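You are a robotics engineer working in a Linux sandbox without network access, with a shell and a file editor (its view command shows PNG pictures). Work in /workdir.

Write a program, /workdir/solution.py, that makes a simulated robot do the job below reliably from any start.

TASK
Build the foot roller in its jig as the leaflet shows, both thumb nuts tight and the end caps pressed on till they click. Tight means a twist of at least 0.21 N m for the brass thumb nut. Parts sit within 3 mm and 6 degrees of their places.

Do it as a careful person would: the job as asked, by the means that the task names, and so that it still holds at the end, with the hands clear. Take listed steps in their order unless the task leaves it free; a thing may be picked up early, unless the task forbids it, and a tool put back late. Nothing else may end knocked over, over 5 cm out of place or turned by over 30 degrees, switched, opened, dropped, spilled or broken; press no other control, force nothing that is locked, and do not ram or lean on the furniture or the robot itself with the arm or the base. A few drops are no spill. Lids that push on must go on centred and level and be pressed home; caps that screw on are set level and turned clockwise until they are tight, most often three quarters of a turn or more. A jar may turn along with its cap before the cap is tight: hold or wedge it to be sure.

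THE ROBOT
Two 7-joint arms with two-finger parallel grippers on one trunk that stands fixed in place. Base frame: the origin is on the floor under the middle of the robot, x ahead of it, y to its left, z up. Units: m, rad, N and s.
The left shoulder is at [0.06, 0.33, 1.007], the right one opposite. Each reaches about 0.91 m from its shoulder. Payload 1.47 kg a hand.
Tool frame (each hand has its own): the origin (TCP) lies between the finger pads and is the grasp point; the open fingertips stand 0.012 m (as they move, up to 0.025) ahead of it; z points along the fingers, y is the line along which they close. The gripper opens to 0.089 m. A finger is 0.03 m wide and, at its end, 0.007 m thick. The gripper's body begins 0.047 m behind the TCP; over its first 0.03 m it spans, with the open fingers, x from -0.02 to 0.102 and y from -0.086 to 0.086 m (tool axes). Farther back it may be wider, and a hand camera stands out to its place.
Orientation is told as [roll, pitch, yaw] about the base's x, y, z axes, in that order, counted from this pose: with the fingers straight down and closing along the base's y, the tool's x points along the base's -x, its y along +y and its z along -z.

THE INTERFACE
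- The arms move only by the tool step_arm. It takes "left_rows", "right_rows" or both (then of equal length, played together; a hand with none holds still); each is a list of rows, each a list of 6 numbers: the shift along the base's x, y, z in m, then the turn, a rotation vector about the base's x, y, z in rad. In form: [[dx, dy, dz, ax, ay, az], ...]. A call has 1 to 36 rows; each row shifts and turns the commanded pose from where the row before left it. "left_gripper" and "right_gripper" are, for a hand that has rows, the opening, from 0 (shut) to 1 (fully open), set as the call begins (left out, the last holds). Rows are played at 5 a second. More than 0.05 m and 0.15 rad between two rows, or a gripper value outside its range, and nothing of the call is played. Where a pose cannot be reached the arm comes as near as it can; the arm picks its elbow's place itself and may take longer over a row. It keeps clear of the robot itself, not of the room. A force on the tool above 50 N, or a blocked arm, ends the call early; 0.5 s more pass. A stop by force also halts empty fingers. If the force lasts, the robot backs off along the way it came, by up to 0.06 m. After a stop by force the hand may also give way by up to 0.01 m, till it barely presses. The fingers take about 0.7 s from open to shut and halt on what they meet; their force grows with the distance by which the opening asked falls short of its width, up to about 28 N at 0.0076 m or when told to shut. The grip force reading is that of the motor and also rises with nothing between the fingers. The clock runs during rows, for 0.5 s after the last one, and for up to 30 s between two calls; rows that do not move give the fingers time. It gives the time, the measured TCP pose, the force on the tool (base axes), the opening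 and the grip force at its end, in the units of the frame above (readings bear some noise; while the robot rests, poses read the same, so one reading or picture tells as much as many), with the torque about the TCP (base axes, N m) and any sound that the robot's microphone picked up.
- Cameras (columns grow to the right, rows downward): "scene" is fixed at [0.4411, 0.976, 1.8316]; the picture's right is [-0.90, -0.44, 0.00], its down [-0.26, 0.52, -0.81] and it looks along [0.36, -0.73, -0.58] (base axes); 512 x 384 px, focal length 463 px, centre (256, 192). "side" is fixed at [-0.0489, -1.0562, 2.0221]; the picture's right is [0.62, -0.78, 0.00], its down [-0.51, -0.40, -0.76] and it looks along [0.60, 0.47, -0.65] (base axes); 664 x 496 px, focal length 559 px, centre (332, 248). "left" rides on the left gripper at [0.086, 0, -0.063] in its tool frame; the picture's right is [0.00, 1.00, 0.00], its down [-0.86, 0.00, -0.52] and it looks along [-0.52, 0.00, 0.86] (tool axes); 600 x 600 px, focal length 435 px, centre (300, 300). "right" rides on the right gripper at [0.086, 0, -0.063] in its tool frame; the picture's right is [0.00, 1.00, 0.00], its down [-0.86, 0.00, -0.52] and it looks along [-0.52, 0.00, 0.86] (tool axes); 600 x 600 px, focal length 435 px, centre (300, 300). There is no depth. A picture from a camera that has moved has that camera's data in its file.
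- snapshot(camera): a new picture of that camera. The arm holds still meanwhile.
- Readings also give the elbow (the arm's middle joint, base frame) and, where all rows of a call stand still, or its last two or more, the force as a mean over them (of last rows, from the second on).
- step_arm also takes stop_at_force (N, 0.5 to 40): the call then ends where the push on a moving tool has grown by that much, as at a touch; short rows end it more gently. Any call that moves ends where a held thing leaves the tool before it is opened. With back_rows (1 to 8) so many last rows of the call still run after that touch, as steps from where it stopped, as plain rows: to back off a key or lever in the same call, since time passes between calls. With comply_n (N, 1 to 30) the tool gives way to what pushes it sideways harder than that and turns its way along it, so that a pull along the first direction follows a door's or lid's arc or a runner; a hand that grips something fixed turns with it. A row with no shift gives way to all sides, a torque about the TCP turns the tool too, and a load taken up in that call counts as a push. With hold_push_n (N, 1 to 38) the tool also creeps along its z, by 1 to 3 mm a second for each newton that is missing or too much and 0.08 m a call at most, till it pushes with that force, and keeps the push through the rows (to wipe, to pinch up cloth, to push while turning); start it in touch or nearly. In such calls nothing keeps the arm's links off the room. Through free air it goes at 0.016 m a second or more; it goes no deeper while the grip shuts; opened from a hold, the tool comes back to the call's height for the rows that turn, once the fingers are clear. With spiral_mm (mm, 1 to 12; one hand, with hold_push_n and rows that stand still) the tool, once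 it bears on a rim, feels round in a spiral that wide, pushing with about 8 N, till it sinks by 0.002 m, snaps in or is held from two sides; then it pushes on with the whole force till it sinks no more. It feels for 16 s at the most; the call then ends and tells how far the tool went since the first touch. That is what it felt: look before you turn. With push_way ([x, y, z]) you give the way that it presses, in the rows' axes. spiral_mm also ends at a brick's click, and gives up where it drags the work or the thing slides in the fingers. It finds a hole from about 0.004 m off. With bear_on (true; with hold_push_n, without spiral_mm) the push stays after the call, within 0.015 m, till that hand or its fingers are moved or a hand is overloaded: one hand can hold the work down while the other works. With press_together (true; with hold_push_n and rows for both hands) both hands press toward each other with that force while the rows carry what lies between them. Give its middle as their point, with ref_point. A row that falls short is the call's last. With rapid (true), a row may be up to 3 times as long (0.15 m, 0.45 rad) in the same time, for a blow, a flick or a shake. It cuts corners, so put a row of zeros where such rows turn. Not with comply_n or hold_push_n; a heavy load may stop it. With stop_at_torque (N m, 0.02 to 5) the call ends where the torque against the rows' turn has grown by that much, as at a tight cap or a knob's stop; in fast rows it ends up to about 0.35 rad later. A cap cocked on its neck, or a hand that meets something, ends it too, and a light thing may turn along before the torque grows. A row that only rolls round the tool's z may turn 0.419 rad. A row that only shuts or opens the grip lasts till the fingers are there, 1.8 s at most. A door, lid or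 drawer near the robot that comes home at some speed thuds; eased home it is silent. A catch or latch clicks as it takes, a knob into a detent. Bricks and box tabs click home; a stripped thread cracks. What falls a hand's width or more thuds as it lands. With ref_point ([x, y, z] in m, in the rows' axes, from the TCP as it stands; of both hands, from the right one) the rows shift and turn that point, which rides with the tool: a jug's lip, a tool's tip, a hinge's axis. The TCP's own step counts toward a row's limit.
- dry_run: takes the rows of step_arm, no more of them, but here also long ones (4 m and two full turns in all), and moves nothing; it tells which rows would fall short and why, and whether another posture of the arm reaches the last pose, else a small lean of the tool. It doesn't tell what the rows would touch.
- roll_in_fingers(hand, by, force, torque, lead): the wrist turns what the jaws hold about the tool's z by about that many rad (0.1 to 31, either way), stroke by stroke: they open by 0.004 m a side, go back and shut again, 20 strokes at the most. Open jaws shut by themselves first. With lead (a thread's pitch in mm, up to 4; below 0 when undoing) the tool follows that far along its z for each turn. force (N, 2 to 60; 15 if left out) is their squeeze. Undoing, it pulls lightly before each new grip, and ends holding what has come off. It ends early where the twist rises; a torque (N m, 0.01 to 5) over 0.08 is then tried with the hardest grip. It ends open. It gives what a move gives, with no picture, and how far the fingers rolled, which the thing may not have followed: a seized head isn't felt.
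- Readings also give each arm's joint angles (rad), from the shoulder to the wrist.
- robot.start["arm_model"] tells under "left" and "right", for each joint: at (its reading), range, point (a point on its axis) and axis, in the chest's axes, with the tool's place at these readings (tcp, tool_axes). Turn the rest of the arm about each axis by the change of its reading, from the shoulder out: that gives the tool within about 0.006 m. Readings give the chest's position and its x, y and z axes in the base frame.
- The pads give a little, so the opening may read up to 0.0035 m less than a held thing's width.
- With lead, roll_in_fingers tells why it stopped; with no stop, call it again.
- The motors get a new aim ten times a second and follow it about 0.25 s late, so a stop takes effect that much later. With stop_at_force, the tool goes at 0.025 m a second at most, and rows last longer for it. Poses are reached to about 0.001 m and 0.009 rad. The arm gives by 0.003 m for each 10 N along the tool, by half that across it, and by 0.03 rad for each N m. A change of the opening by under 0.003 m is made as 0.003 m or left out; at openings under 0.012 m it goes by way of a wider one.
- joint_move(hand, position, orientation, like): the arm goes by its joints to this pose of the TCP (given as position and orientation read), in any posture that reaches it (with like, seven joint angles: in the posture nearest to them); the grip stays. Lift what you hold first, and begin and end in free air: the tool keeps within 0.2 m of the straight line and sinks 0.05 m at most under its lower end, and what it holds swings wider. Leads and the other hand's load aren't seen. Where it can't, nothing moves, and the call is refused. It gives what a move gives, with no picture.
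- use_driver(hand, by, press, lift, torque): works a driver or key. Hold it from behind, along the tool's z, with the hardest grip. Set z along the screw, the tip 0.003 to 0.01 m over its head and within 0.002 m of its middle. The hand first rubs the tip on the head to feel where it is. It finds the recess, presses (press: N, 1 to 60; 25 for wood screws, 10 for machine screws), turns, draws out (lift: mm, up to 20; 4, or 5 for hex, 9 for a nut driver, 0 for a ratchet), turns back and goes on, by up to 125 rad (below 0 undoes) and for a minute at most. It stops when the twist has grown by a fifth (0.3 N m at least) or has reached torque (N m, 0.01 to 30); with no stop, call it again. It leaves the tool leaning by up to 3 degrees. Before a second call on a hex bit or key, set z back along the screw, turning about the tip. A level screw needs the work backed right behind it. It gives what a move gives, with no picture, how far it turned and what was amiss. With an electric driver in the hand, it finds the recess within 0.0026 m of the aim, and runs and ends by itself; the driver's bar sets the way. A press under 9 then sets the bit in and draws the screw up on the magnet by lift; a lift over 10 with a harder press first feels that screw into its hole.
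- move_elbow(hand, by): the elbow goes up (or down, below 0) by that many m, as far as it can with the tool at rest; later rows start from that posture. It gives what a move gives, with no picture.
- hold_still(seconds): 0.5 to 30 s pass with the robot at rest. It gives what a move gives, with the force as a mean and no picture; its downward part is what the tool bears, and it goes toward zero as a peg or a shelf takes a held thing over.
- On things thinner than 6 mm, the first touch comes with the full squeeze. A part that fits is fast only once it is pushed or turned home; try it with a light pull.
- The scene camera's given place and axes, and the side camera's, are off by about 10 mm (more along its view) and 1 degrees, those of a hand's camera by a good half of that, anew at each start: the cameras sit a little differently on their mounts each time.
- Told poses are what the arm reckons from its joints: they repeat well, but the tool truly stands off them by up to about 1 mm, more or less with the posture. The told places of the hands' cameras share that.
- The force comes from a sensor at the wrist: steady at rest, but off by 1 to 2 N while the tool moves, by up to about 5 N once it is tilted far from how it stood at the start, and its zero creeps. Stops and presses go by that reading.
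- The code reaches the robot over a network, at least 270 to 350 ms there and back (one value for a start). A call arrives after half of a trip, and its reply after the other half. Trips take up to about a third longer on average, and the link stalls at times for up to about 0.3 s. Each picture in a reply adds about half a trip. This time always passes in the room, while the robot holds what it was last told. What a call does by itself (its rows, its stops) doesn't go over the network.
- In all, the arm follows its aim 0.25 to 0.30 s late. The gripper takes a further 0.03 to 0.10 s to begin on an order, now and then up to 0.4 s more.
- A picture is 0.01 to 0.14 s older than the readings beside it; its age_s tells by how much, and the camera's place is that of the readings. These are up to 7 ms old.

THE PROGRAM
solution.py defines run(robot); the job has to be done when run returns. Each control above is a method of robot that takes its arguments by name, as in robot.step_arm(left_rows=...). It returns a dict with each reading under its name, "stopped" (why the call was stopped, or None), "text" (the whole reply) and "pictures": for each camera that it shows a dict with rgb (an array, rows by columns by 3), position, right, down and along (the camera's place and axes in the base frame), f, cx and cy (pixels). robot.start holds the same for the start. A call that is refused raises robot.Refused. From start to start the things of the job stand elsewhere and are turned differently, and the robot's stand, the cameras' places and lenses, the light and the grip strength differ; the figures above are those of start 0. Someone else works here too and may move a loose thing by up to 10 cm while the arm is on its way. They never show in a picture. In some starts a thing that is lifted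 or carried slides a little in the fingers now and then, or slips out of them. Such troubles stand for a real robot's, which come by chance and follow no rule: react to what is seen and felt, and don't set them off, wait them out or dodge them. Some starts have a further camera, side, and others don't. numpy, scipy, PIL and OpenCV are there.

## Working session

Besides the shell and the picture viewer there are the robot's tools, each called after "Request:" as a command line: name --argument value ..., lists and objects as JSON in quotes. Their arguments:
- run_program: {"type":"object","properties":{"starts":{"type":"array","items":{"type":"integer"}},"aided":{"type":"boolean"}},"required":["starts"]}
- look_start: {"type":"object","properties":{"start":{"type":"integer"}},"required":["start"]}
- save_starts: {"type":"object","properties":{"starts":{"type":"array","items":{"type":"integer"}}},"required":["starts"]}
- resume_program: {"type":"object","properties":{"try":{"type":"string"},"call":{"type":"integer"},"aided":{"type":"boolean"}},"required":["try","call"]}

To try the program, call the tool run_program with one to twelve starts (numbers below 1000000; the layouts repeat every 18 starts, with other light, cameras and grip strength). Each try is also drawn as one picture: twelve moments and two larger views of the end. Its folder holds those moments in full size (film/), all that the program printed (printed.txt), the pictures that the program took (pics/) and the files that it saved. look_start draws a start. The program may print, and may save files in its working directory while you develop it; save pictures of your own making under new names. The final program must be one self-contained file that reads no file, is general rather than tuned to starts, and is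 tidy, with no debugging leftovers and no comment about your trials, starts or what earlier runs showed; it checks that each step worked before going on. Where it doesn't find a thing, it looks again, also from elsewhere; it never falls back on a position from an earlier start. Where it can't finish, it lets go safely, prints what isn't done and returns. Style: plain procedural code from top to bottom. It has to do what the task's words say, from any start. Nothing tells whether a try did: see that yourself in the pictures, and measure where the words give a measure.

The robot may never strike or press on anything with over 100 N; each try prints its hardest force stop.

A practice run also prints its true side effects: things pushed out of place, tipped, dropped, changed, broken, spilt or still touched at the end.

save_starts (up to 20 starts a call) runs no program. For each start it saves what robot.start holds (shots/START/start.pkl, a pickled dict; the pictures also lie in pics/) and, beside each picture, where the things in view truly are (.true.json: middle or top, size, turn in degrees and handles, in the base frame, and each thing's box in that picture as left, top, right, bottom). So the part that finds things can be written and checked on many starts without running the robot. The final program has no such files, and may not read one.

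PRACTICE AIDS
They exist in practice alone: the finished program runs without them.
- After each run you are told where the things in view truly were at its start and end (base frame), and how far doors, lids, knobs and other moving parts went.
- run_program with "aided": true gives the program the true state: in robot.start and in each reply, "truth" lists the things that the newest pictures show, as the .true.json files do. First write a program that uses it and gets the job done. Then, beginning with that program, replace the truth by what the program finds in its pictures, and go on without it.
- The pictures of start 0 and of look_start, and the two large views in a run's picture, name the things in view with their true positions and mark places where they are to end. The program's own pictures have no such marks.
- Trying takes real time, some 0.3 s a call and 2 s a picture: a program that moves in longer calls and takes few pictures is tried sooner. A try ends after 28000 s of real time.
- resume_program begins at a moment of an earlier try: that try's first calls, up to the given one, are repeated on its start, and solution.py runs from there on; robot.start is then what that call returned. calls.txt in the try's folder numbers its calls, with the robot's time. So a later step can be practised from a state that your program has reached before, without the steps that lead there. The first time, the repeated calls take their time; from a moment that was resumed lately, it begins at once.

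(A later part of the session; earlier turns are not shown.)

View /workdir/tmp/a.png

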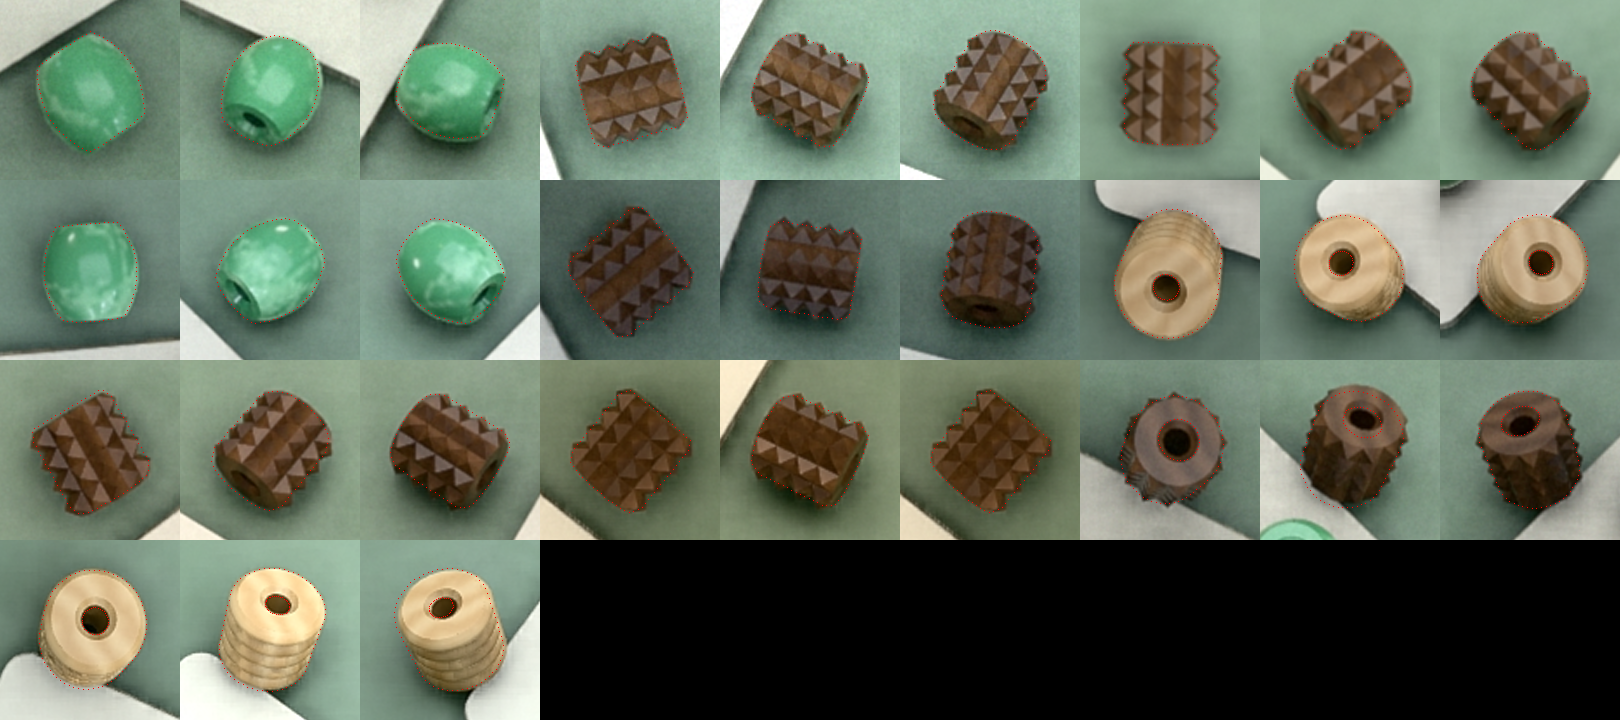

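```bash
cd /workdir && ls -la . src tmp | head -100 && cat src/a_base.py src/b_cam.py src/c_col.py
```

```text
.:
total 48
drwxr-xr-x  8 agent agent 4096 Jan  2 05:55 .
drwxr-xr-x 22 root  root  4096 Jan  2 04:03 ..
drwxr-xr-x  2 agent agent 4096 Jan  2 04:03 pics
drwxr-xr-x 32 agent agent 4096 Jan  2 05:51 runs
drwxr-xr-x 20 agent agent 4096 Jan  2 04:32 shots
-rw-r--r--  1 agent agent 6242 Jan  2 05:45 solution.py
drwxr-xr-x  2 agent agent 4096 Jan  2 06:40 src
drwxr-xr-x  3 agent agent 4096 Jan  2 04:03 start0
drwxr-xr-x  2 agent agent 4096 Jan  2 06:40 tmp

src:
total 52
drwxr-xr-x 2 agent agent 4096 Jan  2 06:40 .
drwxr-xr-x 8 agent agent 4096 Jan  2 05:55 ..
-rw-r--r-- 1 agent agent 5048 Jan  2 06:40 a_base.py
-rw-r--r-- 1 agent agent 3896 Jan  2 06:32 b_cam.py
-rw-r--r-- 1 agent agent 1591 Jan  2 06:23 c_col.py
-rw-r--r-- 1 agent agent 8253 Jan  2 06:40 d_see.py
-rw-r--r-- 1 agent agent 6287 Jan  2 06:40 e_fit.py
-rw-r--r-- 1 agent agent 7862 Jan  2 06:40 f_plan.py

tmp:
total 11444
drwxr-xr-x 2 agent agent    4096 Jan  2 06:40 .
drwxr-xr-x 8 agent agent    4096 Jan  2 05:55 ..
-rw-r--r-- 1 agent agent 1267553 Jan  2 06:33 a.png
-rw-r--r-- 1 agent agent  312247 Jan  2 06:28 b.png
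-rw-r--r-- 1 agent agent    2366 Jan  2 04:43 ba.py
-rw-r--r-- 1 agent agent    2495 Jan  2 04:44 ba2.py
-rw-r--r-- 1 agent agent  232351 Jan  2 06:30 bias.pkl
-rw-r--r-- 1 agent agent    8125 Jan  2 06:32 cal.pkl
-rw-r--r-- 1 agent agent    3313 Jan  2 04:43 cal.py
-rw-r--r-- 1 agent agent 3017561 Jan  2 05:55 col.pkl
-rw-r--r-- 1 agent agent     575 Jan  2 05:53 data.py
-rw-r--r-- 1 agent agent    1500 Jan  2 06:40 dev.py
-rw-r--r-- 1 agent agent    1634 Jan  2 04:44 fg.py
-rw-r--r-- 1 agent agent     758 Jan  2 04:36 geo.py
-rw-r--r-- 1 agent agent    2752 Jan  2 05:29 lib0.py
-rw-r--r-- 1 agent agent 3402681 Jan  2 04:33 m0.png
-rw-r--r-- 1 agent agent 3363472 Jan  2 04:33 m1.png
-rw-r--r-- 1 agent agent     324 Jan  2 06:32 t2.py
-rw-r--r-- 1 agent agent    1208 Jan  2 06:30 t_b2.py
-rw-r--r-- 1 agent agent    1086 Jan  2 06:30 t_bias.py
-rw-r--r-- 1 agent agent     609 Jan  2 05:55 t_cal.py
-rw-r--r-- 1 agent agent    1221 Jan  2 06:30 t_cal2.py
-rw-r--r-- 1 agent agent    2107 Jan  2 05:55 t_col.py
-rw-r--r-- 1 agent agent    1926 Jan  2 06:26 t_det.py
-rw-r--r-- 1 agent agent    2260 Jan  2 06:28 t_fit.py
-rw-r--r-- 1 agent agent     690 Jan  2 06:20 t_lut.py
-rw-r--r-- 1 agent agent     997 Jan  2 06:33 t_ly.py
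-rw-r--r-- 1 agent agent    2616 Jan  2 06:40 t_plan.py
-rw-r--r-- 1 agent agent    1181 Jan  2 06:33 t_prof.py
-rw-r--r-- 1 agent agent     487 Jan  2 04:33 truth.py
-rw-r--r-- 1 agent agent     572 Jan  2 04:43 v.py
-rw-r--r-- 1 agent agent     736 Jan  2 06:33 variants.py
"""Builds the foot roller: three layers of rollers, the side bar, two thumb nuts, two end caps.

Each part is found and measured with the hand cameras, picked up, measured again in the hand,
put in its place under force control and checked there. Units: m, rad, N; base frame unless noted.
"""
import cv2
import numpy as np
from scipy.ndimage import gaussian_filter1d, map_coordinates
from scipy.optimize import least_squares
from scipy.spatial import cKDTree
from scipy.spatial.transform import Rotation

# ---------------------------------------------------------------- the robot and the kit

UP = np.array([0.0, 0.0, 1.0])
SIDE = {"left": 1, "right": -1}
TOOL_DOWN = np.diag([-1.0, 1.0, -1.0])
FULL_OPENING = 0.089
CAMERA_AT = np.array([0.086, 0.0, -0.063])
CAMERA_PITCH = 0.5435
CAMERA_AXES = np.array([[0, -np.cos(CAMERA_PITCH), -np.sin(CAMERA_PITCH)],
                        [1, 0, 0],
                        [0, -np.sin(CAMERA_PITCH), np.cos(CAMERA_PITCH)]])

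TABLE_Z, TRAY_Z, PLATE_Z, BASE_Z, SHOULDER_Z, BAR_TOP_Z = 0.740, 0.749, 0.750, 0.768, 0.885, 0.901
TRAVEL_Z = 0.995
ROD_OFFSETS = (0.069, 0.023, -0.023, -0.069)
TIP_Z = (0.912, 0.9095, 0.9095, 0.912)
TIP_RADII = (0.0021, 0.00195, 0.00195, 0.0021)
ROLLERS = ("ribbed", "studded", "jade")
LAYERS = (("ribbed", "studded", "studded", "ribbed"),
          ("studded", "jade", "jade", "studded"),
          ("ribbed", "studded", "studded", "ribbed"))

# Half the width and half the height of each part, and the materials that it may look like.
SIZE = {"bar": (0.025, 0.008), "ribbed": (0.02, 0.019), "studded": (0.02, 0.019), "jade": (0.02, 0.019),
        "nut": (0.014, 0.0095), "cap": (0.009, 0.008)}
MADE_OF = {"bar": ["ribbed"], "ribbed": ["ribbed"], "studded": ["studded"], "jade": ["jade"],
           "nut": ["brass", "ribbed"], "cap": ["black", "studded"]}
HALF_WIDTH_SEEN = {"bar": (0.02, 0.033), "ribbed": (0.0165, 0.026), "studded": (0.015, 0.026), "jade": (0.015, 0.026),
                   "nut": (0.011, 0.0165), "cap": (0.006, 0.0125)}
# Outlines: (radius, height) of the round parts; (end, corner radius) of the bar.
PROFILE = {"ribbed": [(0.018, -0.019), (0.0197, -0.0165), (0.0197, 0.0165), (0.018, 0.019)],
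           "studded": [(0.0165, -0.019), (0.0185, -0.015), (0.0185, 0.015), (0.0165, 0.019)],
           "jade": [(0.0194 - 17 * z ** 2, z) for z in np.linspace(-0.019, 0.019, 9)],
           "nut": [(0.008, -0.0095), (0.0137, -0.002), (0.0137, 0.008), (0.0125, 0.0095)],
           "cap": [(0.0087, -0.008), (0.0087, 0.005), (0.007, 0.008)]}
HOLE = {"ribbed": (0.005, 0.016), "studded": (0.008, 0.019), "jade": (0.005, 0.016), "bar": (0.0035, 0.008)}
BAR_CORNERS = ((1, 0.012), (-1, 0.02))
LONGEST_STRETCH = 0.638
PICK_SPARE, PLACE_SPARE = 0.016, 0.008
RESTING_OFFSETS = ((-0.125, 0), (-0.165, 0), (-0.125, 0.06), (-0.125, -0.06), (-0.165, 0.06), (-0.165, -0.06))
# Height of a part's middle when it is let go on its rod.
RELEASE_Z = {"ribbed": 0.895, "studded": 0.895, "jade": 0.895, "bar": 0.893, "nut": 0.916, "cap": 0.910}
MAP_CORNER, MAP_SHAPE = np.array([0.25, -0.9]), (850, 1700)

state = {}


# ---------------------------------------------------------------- geometry

def turn(vector):
    return Rotation.from_rotvec(vector).as_matrix()


def pose(position, axes=np.eye(3)):
    result = np.eye(4)
    result[:3, :3], result[:3, 3] = axes, position
    return result


def shifted(frame, by):
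    return pose(frame[:3, 3] + by, frame[:3, :3])


def apply(frame, points):
    return points @ frame[:3, :3].T + frame[:3, 3]


def rotation_between(start, end):
    return Rotation.from_matrix(end[:3, :3] @ start[:3, :3].T).as_rotvec()


def swung(frame, about, angle):
    """A pose turned about the upright through a point."""
    return pose(about) @ pose(np.zeros(3), turn(UP * angle)) @ pose(-about) @ frame


def unit(vectors):
    return vectors / np.linalg.norm(vectors, axis=-1, keepdims=True)


def lean(heading, tilt):
    """Tool axes with the fingers tilted from straight down toward a heading, camera on that side."""
    return Rotation.from_euler("ZYZ", [heading, -tilt, np.pi]).as_matrix() @ TOOL_DOWN


def ring(radius, z, count=36):
    angles = np.linspace(0, 2 * np.pi, count, endpoint=False)
    return np.c_[radius * np.cos(angles), radius * np.sin(angles), np.full(count, z)]


def robust_step(gaps, values, tolerance):
    """Improves values (each expected within about 1 of zero) so that the gaps close; outliers count little."""
    now = gaps(values) / tolerance
    slopes = np.stack([(gaps(values + 0.01 * axis) / tolerance - now) / 0.01 for axis in np.eye(len(values))], 1)
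    step = np.zeros(len(values))
    for _ in range(6):
        weighted = slopes.T / (1 + (now + slopes @ step) ** 2)
        step = -np.linalg.solve(weighted @ slopes + 0.1 * np.eye(len(values)), weighted @ now + 0.1 * values)
    return values + step


def fingertip_z(opening):
    """How far the fingertips stand ahead of the TCP; the fingers swing on 55 mm links."""
    return np.sqrt(0.055 ** 2 - (opening / 2 - 0.009) ** 2) - 0.0299


# ---------------------------------------------------------------- hand cameras

def project(camera, focal, points):
    seen = (points - camera[:3, 3]) @ camera[:3, :3]
    return seen[..., :2] / np.maximum(seen[..., 2:], 1e-3) * focal + 299.5


def sample(image, pixels):
    return map_coordinates(image, [pixels[..., 1], pixels[..., 0]], order=1, mode="nearest")


def steps_along(image, pixels, normals, reach):
    """Offsets along each normal, and how steeply the image rises there."""
    offsets = np.arange(-reach - 3, reach + 3.1, 0.5)
    profiles = sample(image, pixels[:, None] + offsets[:, None] * normals[:, None])
    return offsets[6:-6], 2 * gaussian_filter1d(profiles, 2, axis=1, order=1)[:, 6:-6]


def peaks(offsets, scores):
    """Where each row of scores is highest, to a fraction of a step, and how high."""
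    best = np.clip(scores.argmax(1), 1, len(offsets) - 2)
    before, top, after = (scores[np.arange(len(scores)), best + k] for k in (-1, 0, 1))
    fraction = np.clip(0.5 * (before - after) / np.minimum(before - 2 * top + after, -1e-9), -1, 1)
    return offsets[best] + 0.5 * fraction, top


def finger_outline():
    """Points on the outline of the open fingers, and a step along it from each (tool frame)."""
    lines = [((0.0157, 0.0035, -0.0027), (0.0157, 0.0065, -0.0027), 8),
             ((0.0157, 0.0068, -0.004), (0.0157, 0.0068, -0.015), 16),
             ((0.0074, 0.0140, -0.023), (0.0074, 0.0140, -0.034), 16),
             ((-0.011, 0, -0.0015), (0.011, 0, -0.0015), 24),
             ((-0.0147, 0, -0.030), (-0.0147, 0, -0.007), 24)]
    points = np.vstack([np.linspace(a, b, n) for a, b, n in lines])
    points += [0, FULL_OPENING / 2, fingertip_z(FULL_OPENING)]
    steps = np.vstack([np.tile(unit(np.subtract(b, a)), (n, 1)) for a, b, n in lines]) * 1e-4
    return np.vstack([points, points * [1, -1, 1]]), np.vstack([steps, steps * [-1, 1, -1]])


def calibrate(pictures):
    """From pictures of the table past the open fingers: the camera's true mount and the table's colour."""
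    colours = np.vstack([p["rgb"][::4, ::4].reshape(-1, 3) for p in pictures]).astype(float)
    greenness = (2 * colours[:, 1] - colours[:, 0] - colours[:, 2]) / (colours.sum(1) + 150)
    low, high = np.percentile(greenness, [60, 92])
    table = np.median(colours[(greenness >= low) & (greenness <= high)], axis=0)

    grey = np.percentile([p["rgb"].mean(2) for p in pictures], 65, axis=0) / table.mean()
    grey, focal = np.minimum(grey, 0.8), pictures[0]["f"]
    points, steps = finger_outline()

    def mount(error):
        return pose(CAMERA_AT + CAMERA_AXES @ error[:3], CAMERA_AXES @ turn(error[3:6]))

    def outline(error):
        pixels = project(mount(error), focal, points)
        along = unit(project(mount(error), focal, points + steps) - pixels)
        return pixels, along[:, ::-1] * [1, -1]

    def contrast(error):
        pixels, normals = outline(error)
        return np.mean(sample(grey, pixels + 5 * normals) - sample(grey, pixels - 5 * normals))

    lateral = np.arange(-0.012, 0.0121, 0.0015)
    error = max((np.array([x, y, z, 0, 0, 0, 0]) for x in lateral for y in lateral
                 for z in np.arange(-0.024, 0.025, 0.004)), key=contrast)
    for reach in (10, 6, 3, 2, 2):
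        pixels, normals = outline(error)
        offsets, strength = peaks(*steps_along(grey, pixels, normals, reach))
        edges = pixels + offsets[:, None] * normals
        good = (strength > 0.03) & (pixels.min(1) > 6) & (pixels.max(1) < 593)

        def misfit(trial):
            apart = ((project(mount(trial), focal, points) - edges) * normals).sum(1) + trial[6]
            return np.r_[apart[good], trial[3:6] / 0.004, trial[6] / 0.5]

        error = least_squares(misfit, error, loss="soft_l1", f_scale=reach / 10, x_scale="jac").x
    return mount(error), table, np.mean(np.abs(misfit(error)) < 0.7) * good.mean()



# Shades of each material, dark to bright, as multiples of the table's colour.
PALETTE = {
    "table": [(0.45, 0.47, 0.45), (1.0, 1.0, 1.0), (1.16, 1.16, 1.17)],
    "white": [(0.85, 0.72, 0.77), (1.17, 0.99, 1.06), (1.95, 1.6, 1.78)],
    "black": [(0.03, 0.03, 0.03), (0.17, 0.14, 0.18), (0.43, 0.38, 0.45), (0.72, 0.62, 0.72)],
    "ribbed": [(0.8, 0.53, 0.34), (1.26, 0.88, 0.73), (1.51, 1.1, 0.96), (1.96, 1.44, 1.31)],
    "studded": [(0.22, 0.12, 0.03), (0.4, 0.21, 0.08), (0.54, 0.32, 0.22), (0.73, 0.48, 0.45), (1.08, 0.76, 0.74)],
    "jade": [(0.08, 0.26, 0.13), (0.4, 0.68, 0.51), (0.71, 1.03, 0.86), (1.1, 1.38, 1.26)],
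    "brass": [(0.61, 0.4, 0.06), (0.77, 0.51, 0.12), (1.07, 0.73, 0.31), (1.47, 1.04, 0.66), (2.1, 1.43, 0.85)],
}
MATERIALS = list(PALETTE)


def material_lookup(table):
    """For each colour, in steps of four grey levels, the material that it is nearest to."""
    def tone(rgb):
        logs = np.log(rgb + 15)
        return np.c_[logs[:, 0] - logs[:, 1], logs[:, 2] - logs[:, 1], 0.25 * logs[:, 1]]

    lines = [np.vstack([np.linspace(a, b, 30) for a, b in zip(line, line[1:])]) for line in PALETTE.values()]
    labels = np.repeat(np.arange(len(lines), dtype=np.uint8), [len(line) for line in lines])
    shades = tone(np.minimum(np.vstack(lines) * table, 255))
    white = labels == MATERIALS.index("white")
    distinct = white | (cKDTree(shades[white]).query(shades)[0] > 0.035)
    colours = np.indices((64, 64, 64)).reshape(3, -1).T * 4 + 1.5
    return labels[distinct][cKDTree(shades[distinct]).query(tone(colours))[1]].reshape(64, 64, 64)
```

```bash
cd /workdir && cat src/d_see.py src/e_fit.py
```

```text
def hand_boxes(opening):
    """One half (y >= 0) of the hand as boxes in the tool frame: low corners, high corners."""
    pad, tip = opening / 2, fingertip_z(opening)
    boxes = np.array([[(-0.0150, pad, tip - 0.038), (0.0160, pad + 0.007, tip)],
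                      [(-0.0085, pad, tip - 0.040), (0.0085, pad + 0.014, tip - 0.018)],
                      [(-0.0130, pad - 0.006, -0.047), (0.0130, pad + 0.034, tip - 0.036)],
                      [(-0.0200, 0, -0.080), (0.0400, 0.080, -0.047)],
                      [(0, 0, -0.120), (0.1100, 0.050, -0.047)],
                      [(-0.0450, 0, -0.300), (0.0450, 0.050, -0.075)]])
    return boxes[:, 0], boxes[:, 1]


def corners(low, high):
    """The eight corners of each box."""
    return np.where(np.indices((2, 2, 2)).reshape(3, -1).T, high[:, None], low[:, None])


def make_view(hand, picture, opening):
    """A picture with its true camera pose and each pixel's material (-1 where a finger hides it)."""
    mount, lookup = state[hand]["mount"], state[hand]["lookup"]
    told = pose(picture["position"], np.c_[picture["right"], picture["down"], picture["along"]])
    smooth = cv2.GaussianBlur(picture["rgb"], (0, 0), 0.8)
    material = lookup[tuple(np.moveaxis(smooth // 4, 2, 0))].astype(np.int8)
    for box in corners(*hand_boxes(opening))[:3]:
        for side in (1, -1):
            pixels = project(mount, picture["f"], box * [1, side, 1])
            cv2.fillConvexPoly(material, cv2.convexHull(np.round(pixels).astype(np.int32)), -1)
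    contrast = np.sqrt(sum((slope ** 2).sum(2) for slope in np.gradient(smooth.astype(np.float32), axis=(0, 1))))
    return {"camera": told @ np.linalg.inv(pose(CAMERA_AT, CAMERA_AXES)) @ mount, "focal": picture["f"],
            "material": material, "contrast": contrast, "light": np.log(smooth.mean(2) + 20)}


def made_of(material, *names):
    return np.isin(material, [MATERIALS.index(name) for name in names]).astype(np.uint8)


def disc(radius):
    return cv2.getStructuringElement(cv2.MORPH_ELLIPSE, (2 * radius + 1, 2 * radius + 1))


# ---------------------------------------------------------------- finding things on the table

def plan_view(view, z):
    """The view's materials laid out on a level plane, a millimetre to a cell (-1 where unseen)."""
    camera, focal = view["camera"], view["focal"]
    cell_to_ray = np.c_[[0, 0.001, 0], [0.001, 0, 0], np.r_[MAP_CORNER, z] - camera[:3, 3]]
    lens = np.array([[focal, 0, 299.5], [0, focal, 299.5], [0, 0, 1]])
    return cv2.warpPerspective(view["material"].astype(np.int16), lens @ camera[:3, :3].T @ cell_to_ray,
                               MAP_SHAPE[::-1], flags=cv2.INTER_NEAREST | cv2.WARP_INVERSE_MAP, borderValue=-1)


def patches(mask, least=1, most=np.inf):
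    """The places (x, y) of the cells of each connected patch of a map."""
    count, labels, boxes, _ = cv2.connectedComponentsWithStats(mask.astype(np.uint8))
    return [MAP_CORNER + 0.001 * (np.argwhere(labels[top:top + rows, left:left + columns] == k) + [top, left])
            for k, (left, top, columns, rows, area) in enumerate(boxes) if k and least <= area <= most]


def cell(places):
    """Index of the map cells at these places."""
    index = np.round((np.asarray(places)[..., :2] - MAP_CORNER) * 1000).astype(int)
    return tuple(np.moveaxis(np.clip(index, 0, np.array(MAP_SHAPE) - 1), -1, 0))


def fill(grid, places, value):
    """Sets the cells of a map within the hull of these places."""
    cv2.fillConvexPoly(grid, cv2.convexHull(np.stack(cell(places)[::-1], 1).astype(np.int32)), value)


def middle_and_extent(places):
    """A patch's middle, length, width and the heading of its length."""
    middle, (length, width), degrees = cv2.minAreaRect(places.astype(np.float32))
    return np.array(middle), max(length, width), min(length, width), np.radians(degrees + 90 * (width > length))


def find_jig(view):
    """Rough pose of the wooden base on the dark plate, or None."""
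    plan = plan_view(view, BASE_Z)
    wood = cv2.morphologyEx(made_of(plan, "ribbed"), cv2.MORPH_OPEN, disc(2))
    for places in patches(cv2.morphologyEx(wood, cv2.MORPH_CLOSE, disc(6)), 6000):
        middle, length, width, heading = middle_and_extent(places)
        jig = pose(np.r_[middle, 0], turn(UP * (heading % np.pi)))
        border = [[x, y, 0] for x in np.linspace(-0.1, 0.1, 21) for y in (-0.042, 0.042)]
        if 0.19 < length < 0.26 and width < 0.08 and made_of(plan, "black")[cell(apply(jig, border))].mean() > 0.4:
            return jig
    return None


def extend_maps(view):
    """Notes what the view shows of the table, the trays and the leaflet that stands behind the jig."""
    plan = plan_view(view, TRAY_Z)
    green = patches(cv2.erode(made_of(plan, "table"), disc(5)), 8000)
    if green:
        fill(state["table"], np.vstack(green + patches(state["table"])), 1)
    for places in patches(cv2.morphologyEx(made_of(plan, "white"), cv2.MORPH_OPEN, disc(2)), 800):
        if state["table"][cell(places)].any() and places[:, 0].max() > state["jig"][0, 3] + 0.17:
            fill(state["leaflet"], places, 1)
        elif state["table"][cell(places)].mean() > 0.5:
            fill(state["tray"], places, 1)


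def jig_solids():
    """Corner points of the jig's plate, the base, the rods and each part that is built in."""
    boxes = corners(np.array([[-0.131, -0.052, TABLE_Z], [-0.12, -0.04, TABLE_Z]]),
                    np.array([[0.131, 0.052, PLATE_Z], [0.12, 0.04, BASE_Z]]))
    rods = [np.vstack([ring(radius, BASE_Z), ring(radius, top)]) + [x, 0, 0]
            for x, tip in zip(ROD_OFFSETS, TIP_Z) for radius, top in ((0.0045, SHOULDER_Z), (0.003, tip))]
    built = [apply(seat(*entry), outer_points(entry[0])) for entry in state["built"]]
    return [apply(state["jig"], points) for points in list(boxes) + rods] + built


def seat(kind, rod, z):
    """The pose of a part on a rod (the bar: on all of them) with its middle at that height."""
    return state["jig"] @ pose([0 if kind == "bar" else ROD_OFFSETS[rod], 0, z])


def find_parts(view):
    """Loose parts in a view as (kind, rough pose), and a map of how far each place is from the unseen."""
    view = dict(view, material=view["material"].copy())
    for points in jig_solids():
        pixels = np.clip(project(view["camera"], view["focal"], points), -9999, 9999)
        cv2.fillConvexPoly(view["material"], cv2.convexHull(pixels.astype(np.int32)), -1)
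    wanted = state["table"] & ~cv2.dilate(state["leaflet"], disc(5))
    found = []
    for kind, (radius, half_height) in SIZE.items():
        plan = plan_view(view, TRAY_Z + 1.15 * half_height)
        margin = cv2.distanceTransform((plan >= 0).astype(np.uint8), cv2.DIST_L2, 5) / 1000
        mask = cv2.morphologyEx(made_of(plan, *MADE_OF[kind]), cv2.MORPH_OPEN, disc(1))
        mask = cv2.morphologyEx(mask, cv2.MORPH_CLOSE, disc(8 if kind == "bar" else 3))
        for hole in patches(1 - mask, most=300):
            mask[cell(hole)] = 1
        depth = cv2.distanceTransform(mask, cv2.DIST_L2, 5) / 1000
        ground = made_of(plan, "table", "white")
        for core in patches(depth > 0.6 * radius, 4, 9000):
            middle, length, _, heading = middle_and_extent(core)
            least, most = HALF_WIDTH_SEEN[kind]
            if ((0.16 < length < 0.22 if kind == "bar" else length < 2.2 * radius)
                    and least < depth[cell(core)].max() < most and wanted[cell(middle)]
                    and margin[cell(core)].min() > 0.6 * radius + 0.004
                    and ground[cell(middle + ring(1.5 * radius, 0)[:, :2])].mean() > 0.3
                    and all(np.linalg.norm(middle - other[:2, 3]) > 0.02 for _, other in found)):
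                found.append((kind, pose(np.r_[middle, TRAY_Z + half_height], turn(UP * heading))))
    return found, margin


def update_loose_parts(view):
    """Brings the list of loose parts up to date with what a view shows."""
    found, margin = find_parts(view)
    for kind, frame in state["loose"]:
        hidden = margin[cell(apply(frame, outer_points(kind)))].min() < 0.022
        if hidden and all(np.linalg.norm(frame[:2, 3] - other[:2, 3]) > 0.022 for _, other in found):
            found.append((kind, frame))
    state["loose"] = found


# ---------------------------------------------------------------- measuring a part

def outer_points(kind):
    """Points whose hull is the part's outline; z is a round part's axis, +x the bar's squarer end."""
    if kind != "bar":
        return np.vstack([ring(radius, z) for radius, z in PROFILE[kind]])
    return np.vstack([ring(radius, z) + [end * (0.1075 - radius), side * (0.025 - radius), 0]
                      for end, radius in BAR_CORNERS for side in (1, -1) for z in (-0.006, 0.006)])


def in_sight(view, pixels):
    return map_coordinates(view["material"], pixels.T[::-1], order=0, cval=-1) >= 0


def outline_points(kind, frame, view):
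    """Evenly spread points of the part (its own frame) on its outline in the view, with outward normals."""
    points = outer_points(kind)
    pixels = project(view["camera"], view["focal"], apply(frame, points))
    order = cv2.convexHull(pixels.astype(np.float32), returnPoints=False).ravel()
    points, steps = points[np.r_[order, order[0]]], np.diff(pixels[np.r_[order, order[0]]], axis=0)
    travelled = np.r_[0, np.cumsum(np.linalg.norm(steps, axis=1))]
    wanted = np.linspace(0, travelled[-1], 160 if kind == "bar" else 72, endpoint=False)
    spread = np.stack([np.interp(wanted, travelled, column) for column in points.T], 1)
    return spread, unit(steps[np.searchsorted(travelled, wanted, "right") - 1])[:, ::-1] * [1, -1]


def hole_points(kind, frame, view):
    """Points round the holes that face the camera, with outward normals."""
    facing = unit(view["camera"][:3, 3] - frame[:3, 3]) @ frame[:3, 2]
    if kind not in HOLE or abs(facing) < 0.6:
        return np.zeros((0, 3)), np.zeros((0, 2))
    rim = ring(*HOLE[kind]) * [1, 1, np.sign(facing)]
    rings = np.array([rim + [x, 0, 0] for x in (ROD_OFFSETS if kind == "bar" else [0])])
    pixels = project(view["camera"], view["focal"], apply(frame, rings))
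    return rings.reshape(-1, 3), unit(pixels - pixels.mean(1, keepdims=True)).reshape(-1, 2)


def find_edges(kind, frame, view, outside, reach):
    """The part's visible outline and hole points, their normals, the edges near them, and which were found."""
    results = []
    scale = view["focal"] / np.linalg.norm(view["camera"][:3, 3] - frame[:3, 3])
    for features, image, least in ((outline_points, outside, 0.05), (hole_points, view["light"], 0.02)):
        points, normals = features(kind, frame, view)
        pixels = project(view["camera"], view["focal"], apply(frame, points))
        offsets, rise = steps_along(image, pixels, normals, max(3, round(reach * scale)))
        contrast = sample(view["contrast"], pixels[:, None] + offsets[:, None] * normals[:, None])
        offsets, _ = peaks(offsets, rise * contrast * (1 - 0.5 * (offsets / offsets[-1]) ** 2))
        edges = pixels + offsets[:, None] * normals
        found = (rise.max(1) > least) & in_sight(view, edges + 3 * normals)
        visible = in_sight(view, pixels + 3 * normals)
        results.append([column[visible] for column in (points, normals / scale, edges, found)])
    return [np.concatenate(columns) for columns in zip(*results)]


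def measure(kind, guess, views, spread, axes=np.eye(3), reach=0.009):
    """Fits a part's pose to views; spread says how far the guess may be off (3 shifts, 3 turns, in these axes).

    Returns the pose and the share of its visible outline that lies on edges.
    """
    blur = 1.0 if kind == "nut" else 2.5
    outsides = [cv2.GaussianBlur(1.0 - made_of(view["material"], *MADE_OF[kind]), (0, 0), blur) for view in views]

    def moved(change):
        shift, rotation = (change * spread).reshape(2, 3) @ axes.T
        return pose(guess[:3, 3] + shift, turn(rotation) @ guess[:3, :3])

    def gaps(change):
        frame = moved(change)
        return np.concatenate([((project(view["camera"], view["focal"], apply(frame, points)) - edges) * normals).sum(1)[found]
                               for view, (points, normals, edges, found) in zip(views, seen)])

    change = np.zeros(6)
    for within in (reach, reach, reach / 2, 0.003, 0.003, 0.0025):
        seen = [find_edges(kind, moved(change), view, outside, within) for view, outside in zip(views, outsides)]
        change = robust_step(gaps, change, within / 3)
    visible = sum(len(points) for points, _, _, _ in seen)
    return moved(change), np.exp(-(gaps(change) / 0.0015) ** 2).sum() / max(visible, 30 * len(views))


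def measure_rods(view, rods):
    """Fits the frame to the shiny tips of these rods and notes its pose. Returns whether they were seen."""
    guess, spread = state["jig"], np.array([0.003, 0.003, 0.0004, 0.005])
    tips = np.array([[[ROD_OFFSETS[rod], 0, TIP_Z[rod]]] for rod in rods])
    rims = np.array([ring(TIP_RADII[rod], 0, 24) for rod in rods])

    def moved(change):
        return pose(guess[:3, 3] * [1, 1, 0] + change[:3] * spread[:3], turn(UP * change[3] * spread[3]) @ guess[:3, :3])

    def pixels_at(change, size, shifts=0):
        return project(view["camera"], view["focal"], apply(moved(change), tips + size * rims) + shifts)

    shifts = np.mgrid[-7:7.1:0.5, -7:7.1:0.5, 0:1].reshape(3, -1, 1, 1).transpose(1, 2, 3, 0) / 1000
    starts = [np.array([0, 0, 0, yaw]) for yaw in ([0] if len(rods) == 1 else np.arange(-6, 6.1, 1.5))]
    shine = np.array([np.percentile(sample(view["light"], pixels_at(start, 0.6, shifts))
                                    - sample(view["light"], pixels_at(start, 1.4, shifts)), 25, axis=-1) for start in starts])
    total = np.sqrt(np.maximum(shine, 0)).sum(2)
    start, shift = np.unravel_index(total.argmax(), total.shape)
    bright = shine[start, shift] > 0.04
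    if bright.sum() < (len(rods) + 1) // 2:
        return False
    tips, rims = tips[bright], rims[bright]
    change = starts[start] + np.r_[shifts[shift, 0, 0] / spread[:3], 0]
    for reach in (2, 1.5):
        pixels = pixels_at(change, 1).reshape(-1, 2)
        normals = unit(pixels_at(change, 1.2).reshape(-1, 2) - pixels)
        offsets, rise = steps_along(view["light"], pixels, normals, reach)
        edges = pixels + peaks(offsets, -rise)[0][:, None] * normals
        change = robust_step(lambda trial: ((pixels_at(trial, 1).reshape(-1, 2) - edges) * normals).sum(1), change, 2.0)
    state["jig"] = moved(change)
    return True
```

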